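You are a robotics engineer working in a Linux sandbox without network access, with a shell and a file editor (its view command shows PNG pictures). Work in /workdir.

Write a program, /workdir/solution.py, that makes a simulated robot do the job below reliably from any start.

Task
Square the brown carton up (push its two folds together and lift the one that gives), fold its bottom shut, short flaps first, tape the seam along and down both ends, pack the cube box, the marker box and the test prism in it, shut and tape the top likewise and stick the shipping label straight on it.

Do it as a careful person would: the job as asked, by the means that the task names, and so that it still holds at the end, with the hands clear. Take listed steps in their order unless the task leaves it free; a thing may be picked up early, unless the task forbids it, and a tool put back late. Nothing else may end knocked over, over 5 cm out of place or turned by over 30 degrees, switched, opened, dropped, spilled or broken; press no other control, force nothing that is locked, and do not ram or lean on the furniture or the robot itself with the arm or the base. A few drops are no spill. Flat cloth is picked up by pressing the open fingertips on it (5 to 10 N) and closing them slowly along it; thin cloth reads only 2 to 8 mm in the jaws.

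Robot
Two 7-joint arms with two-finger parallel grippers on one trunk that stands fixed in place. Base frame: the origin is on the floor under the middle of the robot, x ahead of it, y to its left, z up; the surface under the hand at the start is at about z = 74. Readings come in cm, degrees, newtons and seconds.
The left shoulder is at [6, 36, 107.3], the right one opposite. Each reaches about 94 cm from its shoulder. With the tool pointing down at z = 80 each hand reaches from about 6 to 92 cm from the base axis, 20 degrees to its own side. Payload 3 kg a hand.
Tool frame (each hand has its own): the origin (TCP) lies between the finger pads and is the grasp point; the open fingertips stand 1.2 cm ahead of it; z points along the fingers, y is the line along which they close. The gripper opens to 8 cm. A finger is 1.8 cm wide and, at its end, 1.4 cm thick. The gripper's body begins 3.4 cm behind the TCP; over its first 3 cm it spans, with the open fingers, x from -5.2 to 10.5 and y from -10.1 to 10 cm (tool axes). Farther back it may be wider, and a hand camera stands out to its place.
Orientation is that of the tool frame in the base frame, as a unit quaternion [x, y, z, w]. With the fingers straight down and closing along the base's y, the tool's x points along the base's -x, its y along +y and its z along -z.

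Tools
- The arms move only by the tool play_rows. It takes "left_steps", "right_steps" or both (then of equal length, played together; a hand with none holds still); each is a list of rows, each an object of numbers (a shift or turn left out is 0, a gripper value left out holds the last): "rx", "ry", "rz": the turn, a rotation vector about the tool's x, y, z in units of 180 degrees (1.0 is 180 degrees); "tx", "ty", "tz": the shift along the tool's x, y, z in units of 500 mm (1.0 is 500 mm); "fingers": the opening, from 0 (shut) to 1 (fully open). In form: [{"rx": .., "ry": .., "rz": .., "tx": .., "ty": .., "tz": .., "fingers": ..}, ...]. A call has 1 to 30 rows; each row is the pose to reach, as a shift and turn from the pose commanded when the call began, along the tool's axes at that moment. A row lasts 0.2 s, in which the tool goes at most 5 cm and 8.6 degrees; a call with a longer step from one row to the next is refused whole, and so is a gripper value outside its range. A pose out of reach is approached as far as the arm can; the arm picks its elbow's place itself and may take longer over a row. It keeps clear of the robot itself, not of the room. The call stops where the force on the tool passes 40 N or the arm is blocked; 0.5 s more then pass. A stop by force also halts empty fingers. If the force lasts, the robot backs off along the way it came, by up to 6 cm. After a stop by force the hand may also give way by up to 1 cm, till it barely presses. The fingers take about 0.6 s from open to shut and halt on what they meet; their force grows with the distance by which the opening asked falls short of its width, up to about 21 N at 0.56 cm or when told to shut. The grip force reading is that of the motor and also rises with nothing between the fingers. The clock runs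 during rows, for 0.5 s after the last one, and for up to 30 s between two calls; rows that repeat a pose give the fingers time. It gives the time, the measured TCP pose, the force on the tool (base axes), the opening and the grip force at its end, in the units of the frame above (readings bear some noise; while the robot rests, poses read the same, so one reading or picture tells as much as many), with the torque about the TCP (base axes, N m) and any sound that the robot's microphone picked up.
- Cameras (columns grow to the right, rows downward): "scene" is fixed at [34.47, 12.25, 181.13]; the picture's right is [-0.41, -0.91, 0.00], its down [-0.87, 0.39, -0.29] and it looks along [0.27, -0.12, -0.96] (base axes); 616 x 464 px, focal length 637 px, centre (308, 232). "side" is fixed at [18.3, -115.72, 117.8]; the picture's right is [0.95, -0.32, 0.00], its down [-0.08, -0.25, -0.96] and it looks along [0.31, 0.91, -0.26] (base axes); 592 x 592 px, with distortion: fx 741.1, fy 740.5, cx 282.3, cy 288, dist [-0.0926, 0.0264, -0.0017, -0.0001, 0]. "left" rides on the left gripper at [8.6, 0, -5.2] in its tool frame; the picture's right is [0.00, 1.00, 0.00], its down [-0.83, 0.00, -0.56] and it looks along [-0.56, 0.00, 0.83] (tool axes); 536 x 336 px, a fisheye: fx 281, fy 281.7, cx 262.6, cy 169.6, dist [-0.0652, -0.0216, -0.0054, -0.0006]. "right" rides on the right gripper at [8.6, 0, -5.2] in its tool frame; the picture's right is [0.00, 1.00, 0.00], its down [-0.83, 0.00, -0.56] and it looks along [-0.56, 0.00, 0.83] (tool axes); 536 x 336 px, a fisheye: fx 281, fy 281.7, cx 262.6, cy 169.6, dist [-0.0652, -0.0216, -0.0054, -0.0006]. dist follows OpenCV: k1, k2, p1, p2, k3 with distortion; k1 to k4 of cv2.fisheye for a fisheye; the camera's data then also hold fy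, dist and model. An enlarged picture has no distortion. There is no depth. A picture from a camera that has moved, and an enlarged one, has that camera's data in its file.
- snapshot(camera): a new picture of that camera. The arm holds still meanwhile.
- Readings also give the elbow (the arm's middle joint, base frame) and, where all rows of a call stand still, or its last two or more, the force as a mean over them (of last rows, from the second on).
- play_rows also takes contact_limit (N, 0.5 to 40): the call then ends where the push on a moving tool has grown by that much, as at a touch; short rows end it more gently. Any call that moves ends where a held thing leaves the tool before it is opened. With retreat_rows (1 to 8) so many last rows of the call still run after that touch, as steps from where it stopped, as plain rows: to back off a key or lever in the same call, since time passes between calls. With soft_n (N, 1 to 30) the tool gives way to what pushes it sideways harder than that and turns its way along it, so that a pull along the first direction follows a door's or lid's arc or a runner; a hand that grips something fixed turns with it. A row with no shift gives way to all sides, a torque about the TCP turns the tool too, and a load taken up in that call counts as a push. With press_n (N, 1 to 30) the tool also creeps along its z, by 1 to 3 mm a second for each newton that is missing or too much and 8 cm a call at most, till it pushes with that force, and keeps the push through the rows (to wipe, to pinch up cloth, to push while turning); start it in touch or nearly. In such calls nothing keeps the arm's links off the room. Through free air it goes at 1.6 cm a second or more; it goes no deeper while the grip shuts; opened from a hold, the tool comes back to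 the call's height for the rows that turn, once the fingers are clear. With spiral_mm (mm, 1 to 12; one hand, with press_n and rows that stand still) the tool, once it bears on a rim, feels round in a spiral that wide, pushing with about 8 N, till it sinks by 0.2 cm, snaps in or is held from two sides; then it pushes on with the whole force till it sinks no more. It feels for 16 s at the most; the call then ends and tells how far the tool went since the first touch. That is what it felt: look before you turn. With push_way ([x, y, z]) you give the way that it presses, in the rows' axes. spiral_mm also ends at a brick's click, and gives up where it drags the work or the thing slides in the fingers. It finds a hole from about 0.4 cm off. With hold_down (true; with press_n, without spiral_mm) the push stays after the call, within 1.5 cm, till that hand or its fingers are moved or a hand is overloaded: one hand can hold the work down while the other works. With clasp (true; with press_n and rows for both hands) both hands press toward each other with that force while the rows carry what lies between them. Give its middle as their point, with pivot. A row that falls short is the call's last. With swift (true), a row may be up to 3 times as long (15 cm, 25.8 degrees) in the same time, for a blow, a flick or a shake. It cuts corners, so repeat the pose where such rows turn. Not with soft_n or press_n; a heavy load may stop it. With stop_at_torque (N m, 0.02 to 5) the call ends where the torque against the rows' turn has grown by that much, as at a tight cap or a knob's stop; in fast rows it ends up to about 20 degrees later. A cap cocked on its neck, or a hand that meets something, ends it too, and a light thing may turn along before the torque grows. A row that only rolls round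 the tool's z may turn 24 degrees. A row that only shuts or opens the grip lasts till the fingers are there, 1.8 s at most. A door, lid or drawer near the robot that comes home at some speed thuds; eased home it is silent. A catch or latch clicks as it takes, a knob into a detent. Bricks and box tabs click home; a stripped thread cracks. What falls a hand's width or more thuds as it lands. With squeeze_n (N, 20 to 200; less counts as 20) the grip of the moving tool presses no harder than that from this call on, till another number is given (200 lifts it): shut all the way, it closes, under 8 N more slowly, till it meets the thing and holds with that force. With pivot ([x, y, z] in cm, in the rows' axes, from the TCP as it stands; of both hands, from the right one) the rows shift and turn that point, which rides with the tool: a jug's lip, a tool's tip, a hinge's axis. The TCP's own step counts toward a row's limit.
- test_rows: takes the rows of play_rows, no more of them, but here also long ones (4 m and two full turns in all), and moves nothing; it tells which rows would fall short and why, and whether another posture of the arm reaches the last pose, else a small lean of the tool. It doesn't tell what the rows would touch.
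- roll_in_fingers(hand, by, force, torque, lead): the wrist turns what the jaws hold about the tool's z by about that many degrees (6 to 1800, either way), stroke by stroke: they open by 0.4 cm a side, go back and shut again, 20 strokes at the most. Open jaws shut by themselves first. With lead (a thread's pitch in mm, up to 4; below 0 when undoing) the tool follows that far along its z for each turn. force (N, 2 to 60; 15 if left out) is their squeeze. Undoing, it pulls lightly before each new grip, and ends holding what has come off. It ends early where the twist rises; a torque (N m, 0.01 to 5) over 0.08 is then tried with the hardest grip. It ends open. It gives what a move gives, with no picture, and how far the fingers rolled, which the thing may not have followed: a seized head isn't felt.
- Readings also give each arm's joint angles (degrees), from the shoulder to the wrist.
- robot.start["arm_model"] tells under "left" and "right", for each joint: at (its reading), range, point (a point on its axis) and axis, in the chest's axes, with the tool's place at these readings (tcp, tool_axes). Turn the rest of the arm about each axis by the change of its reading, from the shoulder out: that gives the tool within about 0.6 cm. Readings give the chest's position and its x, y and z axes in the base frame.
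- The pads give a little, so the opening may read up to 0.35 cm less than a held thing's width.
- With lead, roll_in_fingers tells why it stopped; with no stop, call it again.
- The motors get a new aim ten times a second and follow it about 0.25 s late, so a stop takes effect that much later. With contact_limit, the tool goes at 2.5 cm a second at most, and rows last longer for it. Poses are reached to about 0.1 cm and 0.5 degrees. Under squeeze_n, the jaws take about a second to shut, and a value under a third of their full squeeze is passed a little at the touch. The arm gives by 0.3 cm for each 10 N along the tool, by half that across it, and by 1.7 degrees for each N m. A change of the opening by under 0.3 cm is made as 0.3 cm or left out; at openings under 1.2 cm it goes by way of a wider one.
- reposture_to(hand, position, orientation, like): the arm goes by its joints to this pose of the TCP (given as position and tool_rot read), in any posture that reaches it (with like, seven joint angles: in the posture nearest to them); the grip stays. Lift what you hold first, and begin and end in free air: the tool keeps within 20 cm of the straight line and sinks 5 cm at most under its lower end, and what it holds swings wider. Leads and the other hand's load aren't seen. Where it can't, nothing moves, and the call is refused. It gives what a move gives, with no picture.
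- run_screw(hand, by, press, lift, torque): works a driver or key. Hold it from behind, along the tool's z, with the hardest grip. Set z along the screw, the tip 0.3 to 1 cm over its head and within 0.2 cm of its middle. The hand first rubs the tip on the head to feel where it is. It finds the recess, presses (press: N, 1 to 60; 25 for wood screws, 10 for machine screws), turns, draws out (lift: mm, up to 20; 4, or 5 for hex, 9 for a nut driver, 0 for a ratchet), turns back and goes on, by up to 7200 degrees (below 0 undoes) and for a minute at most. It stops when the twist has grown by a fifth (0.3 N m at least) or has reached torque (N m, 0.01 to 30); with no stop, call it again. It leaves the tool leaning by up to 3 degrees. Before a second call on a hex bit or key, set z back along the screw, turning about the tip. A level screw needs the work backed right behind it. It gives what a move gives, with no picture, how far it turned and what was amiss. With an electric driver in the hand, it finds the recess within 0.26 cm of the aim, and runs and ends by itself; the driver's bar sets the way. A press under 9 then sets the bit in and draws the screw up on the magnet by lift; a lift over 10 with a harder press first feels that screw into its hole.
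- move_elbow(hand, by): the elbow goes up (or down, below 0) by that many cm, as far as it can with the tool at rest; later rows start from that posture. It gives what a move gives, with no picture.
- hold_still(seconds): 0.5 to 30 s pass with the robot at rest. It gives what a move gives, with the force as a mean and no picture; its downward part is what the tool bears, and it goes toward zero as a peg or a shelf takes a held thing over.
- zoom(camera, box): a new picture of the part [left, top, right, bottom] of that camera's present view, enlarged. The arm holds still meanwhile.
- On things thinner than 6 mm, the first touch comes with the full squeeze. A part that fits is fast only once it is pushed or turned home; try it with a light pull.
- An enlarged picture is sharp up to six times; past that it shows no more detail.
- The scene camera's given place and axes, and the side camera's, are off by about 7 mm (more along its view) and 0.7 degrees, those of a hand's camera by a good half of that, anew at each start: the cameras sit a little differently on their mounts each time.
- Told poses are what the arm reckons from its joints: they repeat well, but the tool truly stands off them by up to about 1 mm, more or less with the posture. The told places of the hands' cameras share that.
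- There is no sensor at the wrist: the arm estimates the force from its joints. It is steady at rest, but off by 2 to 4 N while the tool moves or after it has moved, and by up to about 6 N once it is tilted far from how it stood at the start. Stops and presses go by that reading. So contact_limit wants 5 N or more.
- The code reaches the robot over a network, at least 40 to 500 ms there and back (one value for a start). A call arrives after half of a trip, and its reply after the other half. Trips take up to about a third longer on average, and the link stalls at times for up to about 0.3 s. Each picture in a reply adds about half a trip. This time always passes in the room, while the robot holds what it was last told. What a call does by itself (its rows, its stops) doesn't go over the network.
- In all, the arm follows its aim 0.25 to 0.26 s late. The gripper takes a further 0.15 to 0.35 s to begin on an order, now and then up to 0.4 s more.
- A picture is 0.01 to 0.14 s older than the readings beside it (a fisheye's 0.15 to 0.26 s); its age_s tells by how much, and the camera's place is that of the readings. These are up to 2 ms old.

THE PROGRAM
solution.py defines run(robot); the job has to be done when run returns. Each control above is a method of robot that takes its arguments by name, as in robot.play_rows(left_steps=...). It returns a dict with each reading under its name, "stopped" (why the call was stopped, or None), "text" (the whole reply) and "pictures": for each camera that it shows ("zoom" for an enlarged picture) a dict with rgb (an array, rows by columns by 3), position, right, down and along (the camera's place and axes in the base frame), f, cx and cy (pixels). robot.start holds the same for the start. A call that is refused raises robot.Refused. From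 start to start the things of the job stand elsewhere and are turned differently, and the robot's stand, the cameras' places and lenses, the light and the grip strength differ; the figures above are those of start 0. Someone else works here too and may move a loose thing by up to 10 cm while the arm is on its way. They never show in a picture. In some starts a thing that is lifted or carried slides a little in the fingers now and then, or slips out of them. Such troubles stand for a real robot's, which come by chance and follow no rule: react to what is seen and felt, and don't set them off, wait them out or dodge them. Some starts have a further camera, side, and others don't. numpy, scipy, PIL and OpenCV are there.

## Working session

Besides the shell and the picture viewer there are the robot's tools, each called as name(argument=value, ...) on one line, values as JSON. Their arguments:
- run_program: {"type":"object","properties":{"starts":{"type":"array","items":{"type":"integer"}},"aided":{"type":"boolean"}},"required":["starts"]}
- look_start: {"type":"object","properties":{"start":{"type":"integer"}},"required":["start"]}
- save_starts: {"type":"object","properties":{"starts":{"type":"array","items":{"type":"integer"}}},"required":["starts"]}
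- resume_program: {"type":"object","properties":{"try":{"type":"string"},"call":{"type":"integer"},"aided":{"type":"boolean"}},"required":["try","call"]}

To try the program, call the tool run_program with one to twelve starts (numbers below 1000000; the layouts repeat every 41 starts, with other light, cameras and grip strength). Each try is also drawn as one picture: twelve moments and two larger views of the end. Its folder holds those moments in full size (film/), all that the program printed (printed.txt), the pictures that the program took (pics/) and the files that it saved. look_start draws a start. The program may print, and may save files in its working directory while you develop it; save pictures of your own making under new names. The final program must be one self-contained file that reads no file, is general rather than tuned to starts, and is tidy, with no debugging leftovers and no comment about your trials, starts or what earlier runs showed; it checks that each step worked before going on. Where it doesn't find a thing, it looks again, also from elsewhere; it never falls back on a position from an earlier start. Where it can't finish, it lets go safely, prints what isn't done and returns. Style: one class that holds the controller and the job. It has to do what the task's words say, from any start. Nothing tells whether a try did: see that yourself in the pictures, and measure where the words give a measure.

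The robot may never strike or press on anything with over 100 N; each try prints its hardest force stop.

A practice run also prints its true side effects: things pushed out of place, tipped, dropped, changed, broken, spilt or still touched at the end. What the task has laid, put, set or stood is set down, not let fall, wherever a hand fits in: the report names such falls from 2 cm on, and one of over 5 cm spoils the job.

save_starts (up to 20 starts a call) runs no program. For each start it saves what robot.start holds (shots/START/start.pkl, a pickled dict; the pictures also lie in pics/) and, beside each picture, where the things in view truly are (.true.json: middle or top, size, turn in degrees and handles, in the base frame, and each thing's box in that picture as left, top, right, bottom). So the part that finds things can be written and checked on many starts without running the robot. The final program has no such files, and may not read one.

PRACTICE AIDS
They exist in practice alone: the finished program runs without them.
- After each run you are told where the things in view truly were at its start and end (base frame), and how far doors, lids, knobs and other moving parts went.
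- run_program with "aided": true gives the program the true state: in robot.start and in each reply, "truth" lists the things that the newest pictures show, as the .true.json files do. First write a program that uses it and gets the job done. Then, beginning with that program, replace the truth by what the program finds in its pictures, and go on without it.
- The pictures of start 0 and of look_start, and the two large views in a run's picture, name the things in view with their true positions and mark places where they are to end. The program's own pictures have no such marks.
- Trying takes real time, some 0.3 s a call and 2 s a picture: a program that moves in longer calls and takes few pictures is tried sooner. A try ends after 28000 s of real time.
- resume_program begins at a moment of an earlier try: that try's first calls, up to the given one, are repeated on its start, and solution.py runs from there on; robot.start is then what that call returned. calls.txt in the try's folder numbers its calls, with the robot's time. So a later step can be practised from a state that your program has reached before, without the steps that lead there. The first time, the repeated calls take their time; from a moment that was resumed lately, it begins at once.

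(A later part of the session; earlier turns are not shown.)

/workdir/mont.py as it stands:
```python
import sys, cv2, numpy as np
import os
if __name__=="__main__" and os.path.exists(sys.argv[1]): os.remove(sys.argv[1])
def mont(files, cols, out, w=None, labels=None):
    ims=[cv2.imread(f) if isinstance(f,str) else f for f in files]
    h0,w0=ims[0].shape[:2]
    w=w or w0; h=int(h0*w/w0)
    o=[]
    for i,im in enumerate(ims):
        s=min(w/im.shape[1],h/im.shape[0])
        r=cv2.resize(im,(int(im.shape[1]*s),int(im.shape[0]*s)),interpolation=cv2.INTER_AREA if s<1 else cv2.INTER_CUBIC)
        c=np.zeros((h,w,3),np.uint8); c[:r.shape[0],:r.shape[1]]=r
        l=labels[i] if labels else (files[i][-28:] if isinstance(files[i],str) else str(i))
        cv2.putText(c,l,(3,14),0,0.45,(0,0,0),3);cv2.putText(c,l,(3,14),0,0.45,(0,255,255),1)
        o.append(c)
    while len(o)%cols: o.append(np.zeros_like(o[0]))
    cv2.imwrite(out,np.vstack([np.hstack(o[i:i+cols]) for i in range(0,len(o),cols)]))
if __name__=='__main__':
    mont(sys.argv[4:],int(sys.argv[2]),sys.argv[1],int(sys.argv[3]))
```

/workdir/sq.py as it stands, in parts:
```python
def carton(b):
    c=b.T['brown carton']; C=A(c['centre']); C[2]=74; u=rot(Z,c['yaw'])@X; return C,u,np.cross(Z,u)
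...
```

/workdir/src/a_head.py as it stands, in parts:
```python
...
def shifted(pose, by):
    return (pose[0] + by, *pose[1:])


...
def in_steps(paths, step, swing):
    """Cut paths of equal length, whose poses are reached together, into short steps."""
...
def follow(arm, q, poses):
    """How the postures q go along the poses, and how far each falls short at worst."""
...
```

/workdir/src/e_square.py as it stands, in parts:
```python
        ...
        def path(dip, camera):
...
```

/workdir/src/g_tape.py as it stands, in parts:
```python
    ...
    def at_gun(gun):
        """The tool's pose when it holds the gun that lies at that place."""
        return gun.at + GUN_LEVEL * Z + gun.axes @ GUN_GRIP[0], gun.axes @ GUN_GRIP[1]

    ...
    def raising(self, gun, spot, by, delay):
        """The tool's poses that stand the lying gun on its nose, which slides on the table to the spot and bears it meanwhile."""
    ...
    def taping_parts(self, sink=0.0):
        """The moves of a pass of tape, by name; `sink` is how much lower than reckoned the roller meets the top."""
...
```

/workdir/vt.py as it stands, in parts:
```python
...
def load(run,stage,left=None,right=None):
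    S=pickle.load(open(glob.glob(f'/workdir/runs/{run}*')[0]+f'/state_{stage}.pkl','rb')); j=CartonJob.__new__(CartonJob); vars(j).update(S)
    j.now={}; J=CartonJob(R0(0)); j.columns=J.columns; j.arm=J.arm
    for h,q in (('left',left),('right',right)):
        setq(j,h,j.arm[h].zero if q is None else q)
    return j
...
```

resume_program(try="041_start0", call=42, aided=true)

```text
start 0: the program ran to its end; ended at 414 s after 109 calls; force stops 0; side effects: parcel back bottom is still touched; parcel front bottom is still touched; parcel gun is still touched; picture: runs/052_start0/film.png
truly, at the start (base frame, cm): brown carton middle [59.2, -11.2, 74.2], turned -86.0 degrees; cube box middle [45.8, 42.3, 75.5], turned -3.0 degrees; brown carton inside top [54.8, -11.6, 82.3], turned -86.0 degrees; marker box middle [51.3, 20.2, 75.7], turned 110.0 degrees; test prism middle [58.3, 35.9, 75.8], turned 150.0 degrees; shipping label middle [71.8, 23.9, 81.5], turned -61.0 degrees; brown carton left bottom flap middle [50.3, -8.9, 74.8], turned to 0.0 degrees (shut 90.0, open 0.0); brown carton front bottom flap middle [50.1, -11.9, 74.2], turned to 0.0 degrees (shut 90.0, open 0.0); brown carton left wall middle [59.0, -8.2, 74.8], turned to 2.0 degrees (shut 90.0, open 0.0); brown carton back bottom flap middle [51.3, -27.9, 75.1], turned to 0.0 degrees (shut 90.0, open 0.0); brown carton back wall middle [60.4, -27.2, 75.1], turned to 178.0 degrees (shut 90.0, open 0.0); brown carton right bottom flap middle [51.9, -30.8, 74.5], turned to -0.0 degrees (shut 90.0, open 0.0); brown carton right wall middle [60.7, -30.2, 74.5], turned to 2.0 degrees (shut 90.0, open 0.0); brown carton left top flap middle [67.7, -7.6, 74.8], turned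 to 0.0 degrees (shut 90.0, open 0.0); brown carton front top flap middle [68.3, -10.5, 74.2], turned to 0.0 degrees (shut 90.0, open 0.0); brown carton back top flap middle [69.5, -26.5, 75.1], turned to 0.0 degrees (shut 90.0, open 0.0)
truly, at the end (base frame, cm): brown carton middle [46.1, -14.2, 87.1], turned -68.0 degrees; cube box middle [45.8, 42.3, 75.5], turned -3.0 degrees; brown carton inside top [53.6, -11.1, 91.6], turned -68.0 degrees; marker box middle [51.3, 20.2, 75.7], turned 110.0 degrees; test prism middle [58.3, 35.9, 75.8], turned 150.0 degrees; shipping label middle [71.8, 23.9, 81.5], turned -61.0 degrees; brown carton left bottom flap middle [51.0, -4.5, 91.8], turned to 90.0 degrees (shut 90.0, open 0.0); brown carton left wall middle [49.5, -0.8, 87.1], turned to 89.8 degrees (shut 90.0, open 0.0); red tape gun middle [56.2, -16.9, 107.4], turned 106.0 degrees; brown carton back bottom flap middle [57.5, -9.6, 92.2], turned to 90.2 degrees (shut 90.0, open 0.0); brown carton front bottom flap middle [49.8, -12.7, 92.2], turned to 90.3 degrees (shut 90.0, open 0.0); brown carton back wall middle [61.3, -8.1, 87.1], turned to 90.2 degrees (shut 90.0, open 0.0); brown carton left top flap middle [49.5, -0.8, 78.4], turned to -0.0 degrees (shut 90.0, open 0.0); brown carton right bottom flap middle [56.3, -17.7, 91.8], turned to 90.0 degrees (shut 90.0, open 0.0); brown carton back top flap middle [61.2, -8.1, 78.0], turned to 0.9 degrees (shut 90.0, open 0.0); brown carton front top flap middle [46.1, -14.2, 78.0], turned to 0.9 degrees (shut 90.0, open 0.0)
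truly, parts that move: brown carton left bottom flap turns from 90 (shut) to 0 (open) degrees: 0 at the start, 0 to 145.8 on the way, 90 at the end; brown carton front bottom flap turns from 90 (shut) to 0 (open) degrees: 0 at the start, -90.7 to 90.3 on the way, 90.3 at the end; brown carton left wall turns from 90 (shut) to 0 (open) degrees: 2 at the start, 2 to 91.8 on the way, 89.8 at the end; brown carton back bottom flap turns from 90 (shut) to 0 (open) degrees: 0 at the start, -89.8 to 90.3 on the way, 90.2 at the end; brown carton back wall turns from 90 (shut) to 0 (open) degrees: 178 at the start, 88.2 to 178 on the way, 90.2 at the end; brown carton right bottom flap turns from 90 (shut) to 0 (open) degrees: -0 at the start, -0 to 150.5 on the way, 90 at the end; brown carton right wall turns from 90 (shut) to 0 (open) degrees: 2 at the start, 2 to 91.8 on the way, 89.7 at the end; brown carton left top flap turns from 90 (shut) to 0 (open) degrees: 0 at the start, 0 to 0 on the way, -0 at the end
saw [ 56.1 -16.1] y-16.1 o91.0 f[] s0.94 | C[55.9, -16.3, 74.2] y-16 t0 I[54.7, -20.6, 82.3] w[90.6] b0,0,0,-0 t-,-,0,-0 
saw [ 53.8 -12.3] y-41.2 o89.8 f[1. 0. 0. 1.] s0.94 | C[48.3, -18.8, 87.1] y-40 t90 I[53.6, -12.6, 91.6] w[88.8] b0,0,-1,-0 t1,-,0,-0 
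== stand call 68 t 167 cpu 3
saw [ 54.  -12.1] y-41.0 o88.9 f[-44.   0. -45.  -0.] s0.91 | C[48.4, -18.5, 87.1] y-41 t90 I[53.8, -12.4, 91.6] w[88.8] b-46,0,-46,-0 t1,-,1,-0 
== splay call 78 t 189 cpu 1
! 85 stopped in row 28 (right hand): the held thing left the tool; the commanded pose is now the measured one 
! 86 stopped in row 1 (right hand): the held thing left the tool; the commanded pose is now the measured one 
saw [ 54.6 -12.9] y-41.5 o89.1 f[-43.  88. -44.  -1.] s0.87 | C[49.0, -19.3, 87.1] y-41 t90 I[54.4, -13.1, 91.6] w[88.6] b-46,86,-46,-0 t1,-,-,-0 
! 101 stopped in row 29 (right hand): the held thing left the tool; the commanded pose is now the measured one 
saw [ 53.8 -11.5] y-39.7 o88.2 f[-42.  88. -44.  89.] s0.88 | C[48.2, -18.0, 87.1] y-40 t90 I[53.5, -11.7, 91.6] w[88.1] b-46,85,-46,85 t1,-,1,-0 
== short call 109 t 279 cpu 1
saw [ 54.2 -10.9] y-40.9 o91.2 f[46. 88. 46. 87.] s0.92 | C[48.9, -17.5, 87.1] y-40 t90 I[54.2, -11.2, 91.6] w[89.9] b44,87,44,87 t0,-,2,-0 
== long call 120 t 317 cpu 2
saw [ 53.8 -10.9] y-68.1 o89.5 f[42. 88. 45. 88.] s0.91 | C[46.0, -14.2, 87.1] y-68 t90 I[53.6, -11.1, 91.6] w[89.7] b43,87,43,87 t0,0,-,-0 
== swivel call 130 t 339 cpu 1
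costs [101  45 291 116  74 293]
! 150 stopped in row 11 (right hand): the force on the tool changed by as much as was asked; the commanded pose now lies on the row's line, as far along as the tool got 
sink 0.044224390446004236
! 151 None right hand out of reach, approached as far as the arm can: row 19 (row 19: joint 3, 6 at its end (1 is at the shoulder); short by 0.6 cm and 0.0 degrees) heard:
FAILED in tape call 151: a move was stopped (a pose is out of reach)
```

```bash
cd /workdir; sed -n '/== swivel/,$p' runs/052_start0/log.txt | cut -c1-230 | grep -v "^  "
```

```text
## == swivel call 130 t 339 cpu 1
## plan ['right'] 1.5 [array([  60,  -40,  -92,  134,  -51,   32, -179])]
131 repo t344 l[ 39.7  10.  115. ] F[0.6 0.6 0.2] g8.00 q[ 36 -29   0 138   3  64 -24] r[ 54.5 -63.3  99.2] F[0.4 1.5 1.7] g7.96 q[  60  -40  -92  134  -51   32 -178]
132 hold t345 l[ 39.6  10.  115. ] F[0.6 0.5 0.2] g8.00 q[ 36 -29   0 138   3  64 -24] r[ 54.5 -63.3  99.2] F[0.5 1.5 1.5] g7.96 q[  60  -40  -92  134  -51   32 -178]
## plan ['left', 'right'] 100.8 [array([ 39,   6,   1, 117,   3,  52, -29]), array([-112,   57,   75,  132,  -80,   35, -163])]
## plan ['left', 'right'] 44.8 [array([ 39,   6,   1, 117,   3,  52, -29]), array([-116,   79,   83,  132,  -94,   55, -162])]
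## plan ['left', 'right'] 291.4 [array([ 39,   6,   1, 117,   3,  52, -29]), array([ 46,  52, -78, 132,  94,  55,  89])]
## plan ['left', 'right'] 115.8 [array([ 31,   6,   9, 117,   2,  52, -29]), array([-114,   65,   78,  132,  -86,   42, -162])]
## plan ['left', 'right'] 74.2 [array([ 31,   6,   9, 117,   2,  52, -29]), array([-116,   79,   83,  132,  -94,   55, -162])]
## plan ['left', 'right'] 292.9 [array([ 31,   6,   9, 117,   2,  52, -29]), array([  5,  17, -32, 134,  64,  20,  97])]
134 repo t354 l[ 50.3  -2.2 103.7] F[0.9 0.9 2. ] g8.00 q[ 38   6   2 117   2  52 -29] r[ 54.5 -63.4  99.2] F[-0.2  1.2  1. ] g7.96 q[  60  -40  -92  134  -51   32 -178]
135 repo t357 l[ 50.3  -2.2 103.7] F[0.9 1.5 1.3] g8.00 q[ 38   6   2 117   2  52 -29] r[ 55.9 -68.4 118.9] F[-0.9 -0.1  3. ] g7.96 q[  11  -16  -42  129  -73   25 -190]
136 repo t359 l[ 50.3  -2.2 103.7] F[0.6 1.1 0.1] g8.00 q[ 38   6   2 117   2  52 -29] r[ 61.7 -66.4 102.9] F[ 0.  -0.3  3.4] g7.96 q[ -36    8    6  124  -97   19 -200]
137 repo t361 l[ 50.3  -2.3 103.7] F[ 0.5  1.3 -0.1] g8.00 q[ 38   6   2 117   2  52 -29] r[ 62.  -69.2  93.7] F[0.2 0.4 2.9] g7.96 q[ -68   26   35  117 -109   15 -198]
138 repo t363 l[ 50.3  -2.3 103.7] F[0.  1.8 0.3] g8.00 q[ 38   6   2 117   2  52 -29] r[ 59.9 -79.2 105.5] F[0.1 1.8 2.8] g7.96 q[-106   42   69  110 -123   12 -193]
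139 repo t364 l[ 50.3  -2.2 103.7] F[-0.1  0.2  0.5] g8.00 q[ 38   6   2 117   2  52 -29] r[ 54.3 -63.3  89.2] F[1.  1.6 0.9] g7.96 q[-115   75   82  132  -92   51 -161]
## costs [101  45 291 116  74 293]
140 play t367 l[ 50.3  -2.2 103.7] F[-0.7  0.1  1. ] g8.00 q[ 38   6   2 117   2  52 -29] r[ 54.1 -63.5  77.2] F[0.6 1.4 2. ] g5.45 q[-110   82   68  126 -106   44 -158]
141 play t369 l[ 50.3  -2.2 103.7] F[-0.7  0.1  1. ] g8.00 q[ 38   6   2 117   2  52 -29] r[ 54.1 -63.5  77.2] F[0.7 1.4 2. ] g2.20 q[-110   82   68  126 -106   44 -158]
142 play t376 l[ 50.3  -2.2 103.7] F[0.6 0.7 0.8] g8.00 q[ 38   6   2 117   2  52 -29] r[ 70.3 -46.5  91.8] F[ 1.2  3.2 -3.5] g2.20 q[-75  83  86  96 -55  73 -70]
143 play t382 l[ 50.3  -2.2 103.7] F[ 0.7 -0.5 -0.5] g8.00 q[ 38   6   2 117   2  52 -29] r[ 59.4 -51.4 112.7] F[ 1.9  4.7 -1.5] g2.20 q[-118   64   95  141  -60    7  -10]
144 play t386 l[ 50.3  -2.3 103.7] F[-0.6 -0.1 -0.2] g7.50 q[ 38   6   2 117   2  52 -30] r[ 61.2 -30.5 116.9] F[2.1 3.2 0. ] g2.20 q[-121   21  117  145  -46  -20   16]
145 play t390 l[50.3 -2.2 94.5] F[-1.5  2.2 10.7] g4.96 q[ 38  14   3 122   2  40 -30] r[ 61.2 -30.5 116.9] F[ 2.2  2.9 -0.2] g2.20 q[-121   21  117  145  -46  -20   16]
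146 play t391 l[50.3 -2.2 93.7] F[-0.6  2.1 16.1] g4.86 q[ 37  14   3 122   2  39 -30] r[ 61.1 -30.5 116.9] F[ 2.2  2.9 -0.2] g2.20 q[-121   21  117  145  -46  -20   16]
147 play t395 l[50.3 -2.2 93.7] F[-0.4  2.1 16.2] g4.88 q[ 37  14   3 122   2  39 -30] r[ 64.4 -38.5  96.7] F[3.2 4.2 1.1] g2.20 q[-91  78  71 137 -54  -7   9]
148 play t400 l[50.4 -2.2 93.7] F[-0.1  2.1 16.1] g4.88 q[ 37  14   3 122   2  39 -30] r[ 63.7 -36.7 104.5] F[ 2.8  4.3 -1.1] g2.20 q[-93  70  80 141 -49  -7  16] !None ['heard: rip, rip']
149 play t407 l[50.3 -2.2 93.7] F[-0.4  1.9 16. ] g4.90 q[ 37  14   3 122   2  39 -30] r[ 58.9 -24.9 112.7] F[1.5 3.1 0.7] g2.20 q[-122   14  126  153  -26  -30    8] !None ['heard: rip']
150 play t410 l[50.3 -2.3 93.7] F[-1.3  0.7  3.5] g5.00 q[ 37  14   3 122   2  39 -30] r[ 58.9 -24.9 111.8] F[1.8 2.9 2.1] g2.20 q[-121   12  124  153  -27  -31    9] !stopped in row 11 (right hand): the force on the tool changed 
## ! 150 stopped in row 11 (right hand): the force on the tool changed by as much as was asked; the commanded pose now lies on the row's line, as far along as the tool got 
151 play t414 l[50.3 -2.2 93.7] F[-0.9  1.6  2.3] g5.00 q[ 37  14   3 122   2  39 -30] r[ 55.4 -15.7 111.8] F[3.2 2.1 6.5] g2.20 q[-142   10  165  156    2  -32    0] !None ['right hand out of reach, approached as far as the arm c
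## ! 151 None right hand out of reach, approached as far as the arm can: row 19 (row 19: joint 3, 6 at its end (1 is at the shoulder); short by 0.6 cm and 0.0 degrees) heard:
## FAILED in tape call 151: a move was stopped (a pose is out of reach)
Traceback (most recent call last):
<run_path>.Stopped: a move was stopped (a pose is out of reach)
```

View /workdir/runs/052_start0/film.png

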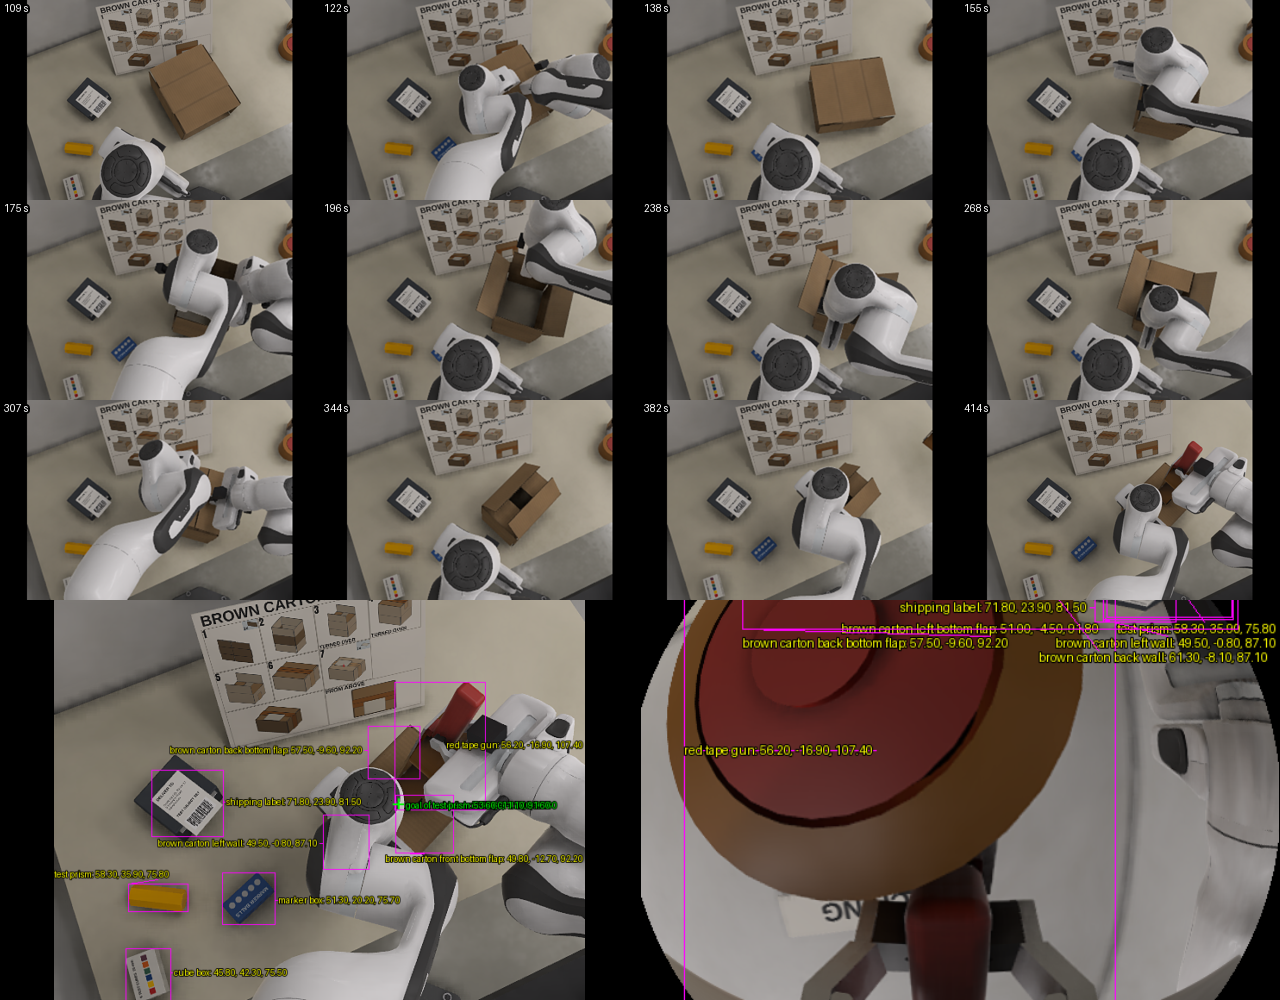

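```bash
cd /workdir; cat > /tmp/k.py <<'E'
import sys,re; sys.path.insert(0,'/workdir')
from vt import *
j=load('052_start0','failed'); S=pickle.load(open('/workdir/runs/052_start0/state_failed.pkl','rb')); j.arm=S['arm']; arm=j.arm['right']
gun=j.gun; by=(j.carton.yaw-90-gun.yaw)%360
g=j.at_gun(gun); way=j.raising(gun,(gun.at[0]+12,-47),by-360,1); P=j.taping_parts()
Q={}
for l in open('/workdir/runs/052_start0/log.txt'):
    m=re.findall(r'q\[([^\]]*)\]',l)
    if len(m)==2: Q[int(l.split()[0])]=np.array(m[1].split(),float)
full=in_steps({'r':[g]+way},2,5)['r']
segs=[(139,140,[shifted(g,12*Z),g]),(141,142,full[:31]),(142,143,full[30:]),(143,144,[way[-1]]+P['above']['right']),(144,147,P['above']['right']+P['lower']['right']),
 (147,148,P['lower']['right'][-1:]+P['first end']['right']),(148,149,P['first end']['right'][-1:]+P['over']['right'])]
pickle.dump((arm,[(Q[a],Q[b],p) for a,b,p in segs]),open('/tmp/segs.pkl','wb'))
qq=Q[139][None]
for a,b,p in segs:
    p=in_steps({'r':p},2,4)['r']
    t,w=follow(arm,Q[a][None],p); t2,_=follow(arm,qq,p); qq=t2[-1]
    print(b,'real',Q[b].round(),'local',t[-1,0].round(),'chain',qq[0].round(),w.round(1))
E
OMP_NUM_THREADS=1 python /tmp/k.py
```

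```text
140 real [-110.   82.   68.  126. -106.   44. -158.] local [-110.   82.   67.  126. -106.   44. -158.] chain [-110.   82.   67.  126. -106.   44. -158.] [0.]
142 real [-75.  83.  86.  96. -55.  73. -70.] local [-75.  85.  87.  96. -57.  74. -69.] chain [-75.  85.  87.  96. -57.  74. -69.] [0.]
143 real [-118.   64.   95.  141.  -60.    7.  -10.] local [-116.   71.   95.  139.  -72.   13.   -2.] chain [-116.   77.   96.  138.  -78.   18.    1.] [0.1]
144 real [-121.   21.  117.  145.  -46.  -20.   16.] local [-122.   20.  117.  145.  -47.  -20.   18.] chain [ -98.   62.  104.  136. -110.   21.   54.] [0.]
147 real [-91.  78.  71. 137. -54.  -7.   9.] local [-90.  78.  70. 136. -56.  -8.  12.] chain [-92.  86.  71. 131. -81.  -1.  32.] [0.]
148 real [-93.  70.  80. 141. -49.  -7.  16.] local [-93.  69.  79. 140. -50.  -8.  17.] chain [-93.  77.  79. 134. -80.  -1.  42.] [0.]
149 real [-122.   14.  126.  153.  -26.  -30.    8.] local [-124.   13.  128.  152.  -27.  -30.   10.] chain [ -93.   63.  103.  141. -124.   25.   73.] [0.]
```

```bash
cd /workdir; cat > /tmp/k2.py <<'E'
import sys,re; sys.path.insert(0,'/workdir')
from vt import *
arm,segs=pickle.load(open('/tmp/segs.pkl','rb'))
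a,b,p=segs[2]; 
for st in (4.5,2,.5):
    P=in_steps({'r':p},st,2*st)['r']; t,w=follow(arm,a[None],P); print(st,t[-1,0].round(),b)
print(t[::8,0].round())
E
OMP_NUM_THREADS=1 python /tmp/k2.py
```

```text
4.5 [-116.   71.   95.  139.  -72.   13.   -2.] [-118.   64.   95.  141.  -60.    7.  -10.]
2 [-116.   71.   95.  139.  -72.   13.   -2.] [-118.   64.   95.  141.  -60.    7.  -10.]
0.5 [-116.   76.   96.  138.  -77.   17.    1.] [-118.   64.   95.  141.  -60.    7.  -10.]
[[ -75.   83.   86.   96.  -55.   73.  -70.]
 [ -78.   84.   86.   98.  -54.   69.  -65.]
 [ -81.   86.   87.  100.  -54.   64.  -61.]
 [ -85.   87.   86.  105.  -55.   59.  -56.]
 [ -90.   89.   86.  110.  -56.   52.  -51.]
 [ -94.   90.   85.  115.  -59.   45.  -46.]
 [ -99.   90.   83.  120.  -63.   37.  -40.]
 [-103.   89.   80.  126.  -68.   28.  -33.]
 [-106.   86.   76.  130.  -76.   18.  -23.]
 [-107.   80.   71.  132.  -94.    5.   -2.]
 [-110.   82.   74.  134. -107.    7.   12.]
 [-111.   78.   78.  136.  -99.    7.   10.]
 [-113.   75.   84.  137.  -90.    9.    6.]
 [-115.   75.   90.  138.  -83.   13.    3.]
 [-116.   76.   96.  138.  -77.   17.    1.]]
```

```bash
cd /workdir; ls; wc -l src/*.py; cat mk
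```

```text
__pycache__
aid.py
dev.py
ex0.py
ex1.py
ex2.py
fl.py
gn.py
kp.py
ks.py
lay.py
lib.py
mk
mont.py
old
ortho.py
pics
plan.py
runs
shots
slow.py
solution.py
sq.py
src
start0
su.py
v
vt.py
  236 src/a_head.py
  230 src/b_vision.py
  272 src/c_robot.py
  330 src/d_look.py
  248 src/e_square.py
  125 src/f_fold.py
  152 src/g_tape.py
   14 src/y_run.py
 1607 total
#!/usr/bin/env python
"""./mk [first=STAGE] [last=STAGE] [from=RUNDIR:STAGE] [quiet] [final] [extra.py]"""
import sys,glob,base64,pickle,types
o=dict(a.split('=') if '=' in a else (a,1) for a in sys.argv[1:])
src=''.join(open(f).read() for f in sorted(glob.glob('/workdir/src/*.py')))
if 'final' not in o:
    st=None
    if 'from' in o:
        d,s=o['from'].split(':'); d=glob.glob(f'/workdir/runs/{d}*')[0]; S=pickle.load(open(f'{d}/state_{s}.pkl','rb'))
        for c in S['camera'].values(): c.rgb=c.rgb*0
        import zlib
        st=base64.b64encode(zlib.compress(pickle.dumps(S))).decode(); print('resume',d.split('/')[-1],'call',S['ncall'])
    src+=open('/workdir/aid.py').read().replace('base64.b64decode(STATE)','__import__("zlib").decompress(base64.b64decode(STATE))')
    src+=f'\nFIRST,LAST,STATE,LOUD,LOUDPLAN={o.get("first")!r},{o.get("last")!r},{st!r},{"quiet" not in o},{"plans" in o}\n'
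    for k in o:
        if k.endswith('.py'): src+=open('/workdir/'+k).read()
compile(src,'solution.py','exec'); open('/workdir/solution.py','w').write(src)
```

```bash
cd /workdir; cat src/a_head.py
```

```text
"""Erect a carton, pack it, tape it shut and label it, with two arms and their hand cameras.

Lengths are in cm and angles in degrees, in the robot's base frame. A pose is (position, axes).
"""
import re
from types import SimpleNamespace

import cv2
import numpy as np
from scipy.spatial.transform import Rotation

X, Y, Z = np.eye(3)
HANDS = ("left", "right")
TABLE = 74.0
TIP = 1.2  # the fingertips stand this far ahead of the TCP

# The carton: inner length and width, height of its walls, width of its flaps, thickness of the card.
LENGTH, WIDTH, WALL, FLAP, SHORT_FLAP, CARD = 22.0, 16.0, 10.1, 8.0, 7.65, 0.35
STATION_YAW = -40.0  # heading of the seam while the carton is folded and packed
SQUEEZE = 0.5  # each hand aims this far into a wall that it clasps


class Stopped(RuntimeError):
    """A move did not go as it should; the step may be tried again."""


class Unseen(RuntimeError):
    """The pictures do not show what was looked for."""


# ---------------------------------------------------------------- geometry

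def vec(*values):
    return np.array(values, float)


def unit(v):
    return np.asarray(v, float) / np.linalg.norm(v)


def sin(angle):
    return np.sin(np.radians(angle))


def cos(angle):
    return np.cos(np.radians(angle))


def wrap(angle, period=360.0):
    return (angle + period / 2) % period - period / 2


def heading(v):
    return np.degrees(np.arctan2(v[1], v[0]))


def turn(axis, angle):
    return Rotation.from_rotvec(unit(axis) * np.radians(angle)).as_matrix()


def frame(z, x=None, y=None):
    """Axes with the given z, and with x or y as near as can be to the one given."""
    z = unit(z)
    x = unit(x - z * (x @ z)) if y is None else unit(np.cross(y, z))
    return np.column_stack([x, np.cross(z, x), z])


def leaning(side, lean):
    """Direction of fingers that point down from a hand which leans toward `side`."""
    return -Z * cos(lean) - side * sin(lean)


def shifted(pose, by):
    return (pose[0] + by, *pose[1:])


def angle_between(a, b):
    return np.degrees(np.arccos(np.clip((np.trace(a.T @ b) - 1) / 2, -1, 1)))


def blend(a, b, count):
    """`count` even steps from pose a to pose b."""
    twist = Rotation.from_matrix(a[1].T @ b[1]).as_rotvec()
    return [(a[0] + (b[0] - a[0]) * f, a[1] @ Rotation.from_rotvec(twist * f).as_matrix(), *b[2:])
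            for f in np.arange(1, count + 1) / count]


def in_steps(paths, step, swing):
    """Cut paths of equal length, whose poses are reached together, into short steps."""
    out = {hand: [path[0]] for hand, path in paths.items()}
    for i in range(1, len(next(iter(paths.values())))):
        need = max(max(np.linalg.norm(p[i][0] - p[i - 1][0]) / step, angle_between(p[i - 1][1], p[i][1]) / swing)
                   for p in paths.values())
        for hand, path in paths.items():
            out[hand] += blend(path[i - 1], path[i], max(1, int(np.ceil(need - 1e-3))))
    return out


def joined(*parts):
    """Moves of one hand or both, which follow each other, as a path of the same length for each hand."""
    paths = {hand: [next(part[hand][0] for part in parts if hand in part)]
             for hand in HANDS if any(hand in part for part in parts)}
    for part in parts:
        count = max(map(len, part.values()))
        for hand, path in paths.items():
            path += part.get(hand, [])
            path += path[-1:] * (count - len(part.get(hand, [])))
    return paths


def stretch(paths, first, last):
    return {hand: path[first:last] for hand, path in paths.items()}


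def block(middle, axes, size):
    """A cuboid, as an obstacle."""
    return np.asarray(middle, float), axes, np.asarray(size, float) / 2


def corners(box):
    signs = np.array([(i, j, k) for i in (-1, 1) for j in (-1, 1) for k in (-1, 1)])
    return box[0] + (signs * box[2]) @ box[1].T


def distance_to(points, box):
    d = np.abs((points - box[0]) @ box[1]) - box[2]
    return np.linalg.norm(np.maximum(d, 0), axis=-1) + np.minimum(d.max(-1), 0)


def place(x, y, yaw, **more):
    """Where a thing stands on the table."""
    axes = turn(Z, yaw)
    return SimpleNamespace(at=vec(x, y, TABLE), yaw=yaw, axes=axes, u=axes[:, 0], v=axes[:, 1], **more)


# ---------------------------------------------------------------- kinematics

# Spheres (place in the tool frame, radius) that cover the hand; the last eight stand for what it holds.
HAND_BALLS = [((0, 0, -13), 4.5), ((0, -6, -12.5), 3), ((0, -7.3, -6.7), 3.4), ((0, -2.5, -6.7), 3.4),
              ((0, 2.5, -6.7), 3.4), ((0, 7.3, -6.7), 3.4), ((9.3, 0, -6.3), 1.9), ((5.5, 0, -8), 1.2),
              ((-3.6, 0, -6.2), 2.1), ((0, -3.6, -1), 2.2), ((0, 3.6, -1), 2.2)] + [((0, 0, -1), 2)] * 8
LINK_BALLS = 17


def arm_model(data, origin, axes):
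    """Joint axes of one arm in the base frame, and spheres that cover its links."""
    point = np.array(data["point"]) @ axes + origin
    axis = np.array([unit(a) for a in data["axis"]]) @ axes
    tcp = np.array(data["tcp"]) @ axes + origin
    tool = Rotation.from_matrix((np.array(data["tool_axes"]) @ axes).T).as_matrix()
    fore, bulge = axis[4] * np.sign(axis[4] @ (point[4] - point[3])), -axis[5]
    balls = [(1, point[1] + 5.5 * axis[1], 6.5), (1, point[1] - 5.5 * axis[1], 6.5), (1, (point[1] + point[2]) / 2, 6),
             (2, point[2], 6), (2, point[3] + 5.5 * axis[3], 6.2), (3, point[3] - 5.5 * axis[3], 6.2),
             (3, point[4] - 36 * fore, 6), (4, point[4] - 27 * fore, 6), (4, point[4] - 19 * fore + 3 * bulge, 5.5),
             (4, point[4] - 10 * fore + 8 * bulge, 4), (4, point[4] + 8 * bulge, 5), (5, point[4], 5.5),
             (5, tcp - 24.5 * tool[:, 2], 5), (5, tcp - 18.5 * tool[:, 2], 5)]
    balls += [(3, point[3] + share * (point[4] - point[3]), 6.5) for share in (0.35, 0.55, 0.75)]
    balls += [(6, tcp + tool @ at, radius) for at, radius in HAND_BALLS]
    link, ball, radius = map(np.array, zip(*balls))
    return SimpleNamespace(zero=np.array(data["at"]), limits=np.array(data["range"]), point=point, axis=axis,
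                           skew=np.array([np.cross(np.eye(3), a) for a in axis]), tcp=tcp, tool=tool,
                           link=link, ball=ball, radius=radius.astype(float))


def chain(arm, q):
    """Turn and shift of each link, for many postures at once."""
    a = np.radians(q - arm.zero)[:, :, None, None]
    own = np.eye(3) + np.sin(a) * arm.skew + (1 - np.cos(a)) * (arm.skew @ arm.skew)
    offset = arm.point - (own @ arm.point[:, :, None])[..., 0]
    axes, shift = own.copy(), offset.copy()
    for i in range(1, 7):
        shift[:, i] = shift[:, i - 1] + (axes[:, i - 1] @ offset[:, i, :, None])[..., 0]
        axes[:, i] = axes[:, i - 1] @ own[:, i]
    return axes, shift


def tool_pose(arm, q):
    axes, shift = chain(arm, q[None])
    return axes[0, 6] @ arm.tcp + shift[0, 6], axes[0, 6] @ arm.tool


def arm_balls(arm, q):
    axes, shift = chain(arm, q.reshape(-1, 7))
    balls = (axes[:, arm.link] @ arm.ball[:, :, None])[..., 0] + shift[:, arm.link]
    return balls.reshape(*q.shape[:-1], -1, 3)


def solve(arm, q, pose, rounds=3):
    """Least joint motions that take the postures q to the pose, and how far each falls short."""
    for _ in range(rounds):
        axes, shift = chain(arm, q)
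        tcp = axes[:, 6] @ arm.tcp + shift[:, 6]
        point, axis = (axes @ arm.point[:, :, None])[..., 0] + shift, (axes @ arm.axis[:, :, None])[..., 0]
        twist = Rotation.from_matrix(pose[1] @ (axes[:, 6] @ arm.tool).transpose(0, 2, 1)).as_rotvec()
        error = np.hstack([(pose[0] - tcp) / 30, twist])
        size = np.linalg.norm(error, axis=1)
        error *= np.minimum(1, 0.4 / (size + 1e-9))[:, None]
        jac = np.concatenate([np.cross(axis, tcp[:, None] - point) / 30, axis], 2)
        change = jac @ np.linalg.solve(jac.transpose(0, 2, 1) @ jac + 1e-3 * np.eye(6), error[..., None])
        q = np.clip(q + np.degrees(change[..., 0]), *arm.limits.T)
    return q, size * 30


def postures(arm, pose, near):
    """Distinct postures that reach the pose."""
    random = np.random.default_rng(0)
    q = arm.limits.mean(1) + random.uniform(-0.45, 0.45, (300, 7)) * np.ptp(arm.limits, axis=1)
    q[:, 3] = random.uniform(70, 150, len(q))
    q[:40] = near + random.normal(0, 1, (40, 7)) * np.linspace(0, 40, 40)[:, None]
    q, short = solve(arm, q, pose, 30)
    q = q[short < 0.05]
    return q[np.sort(np.unique(np.round(q / 11), axis=0, return_index=True)[1])]


def follow(arm, q, poses):
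    """How the postures q go along the poses, and how far each falls short at worst."""
    trace, worst = [], np.zeros(len(q))
    for pose in poses:
        q, short = solve(arm, q, pose)
        trace.append(q)
        worst = np.maximum(worst, short)
    return np.array(trace), worst


def ball_gap(a, a_radius, b, b_radius):
    """Gaps between two sets of spheres, pair by pair."""
    squared = (a * a).sum(-1)[..., None] + (b * b).sum(-1)[..., None, :] - 2 * a @ np.swapaxes(b, -1, -2)
    return np.sqrt(np.maximum(squared, 0)) - a_radius[:, None] - b_radius


def hand_gap(poses, boxes):
    """Least gap between a hand at these poses and the boxes."""
    at, radius = map(np.array, zip(*HAND_BALLS[:9], HAND_BALLS[-1]))
    balls = np.array([pose[0] + at @ pose[1].T for pose in poses])
    return min((distance_to(balls, box) - radius).min() for box in boxes)
```

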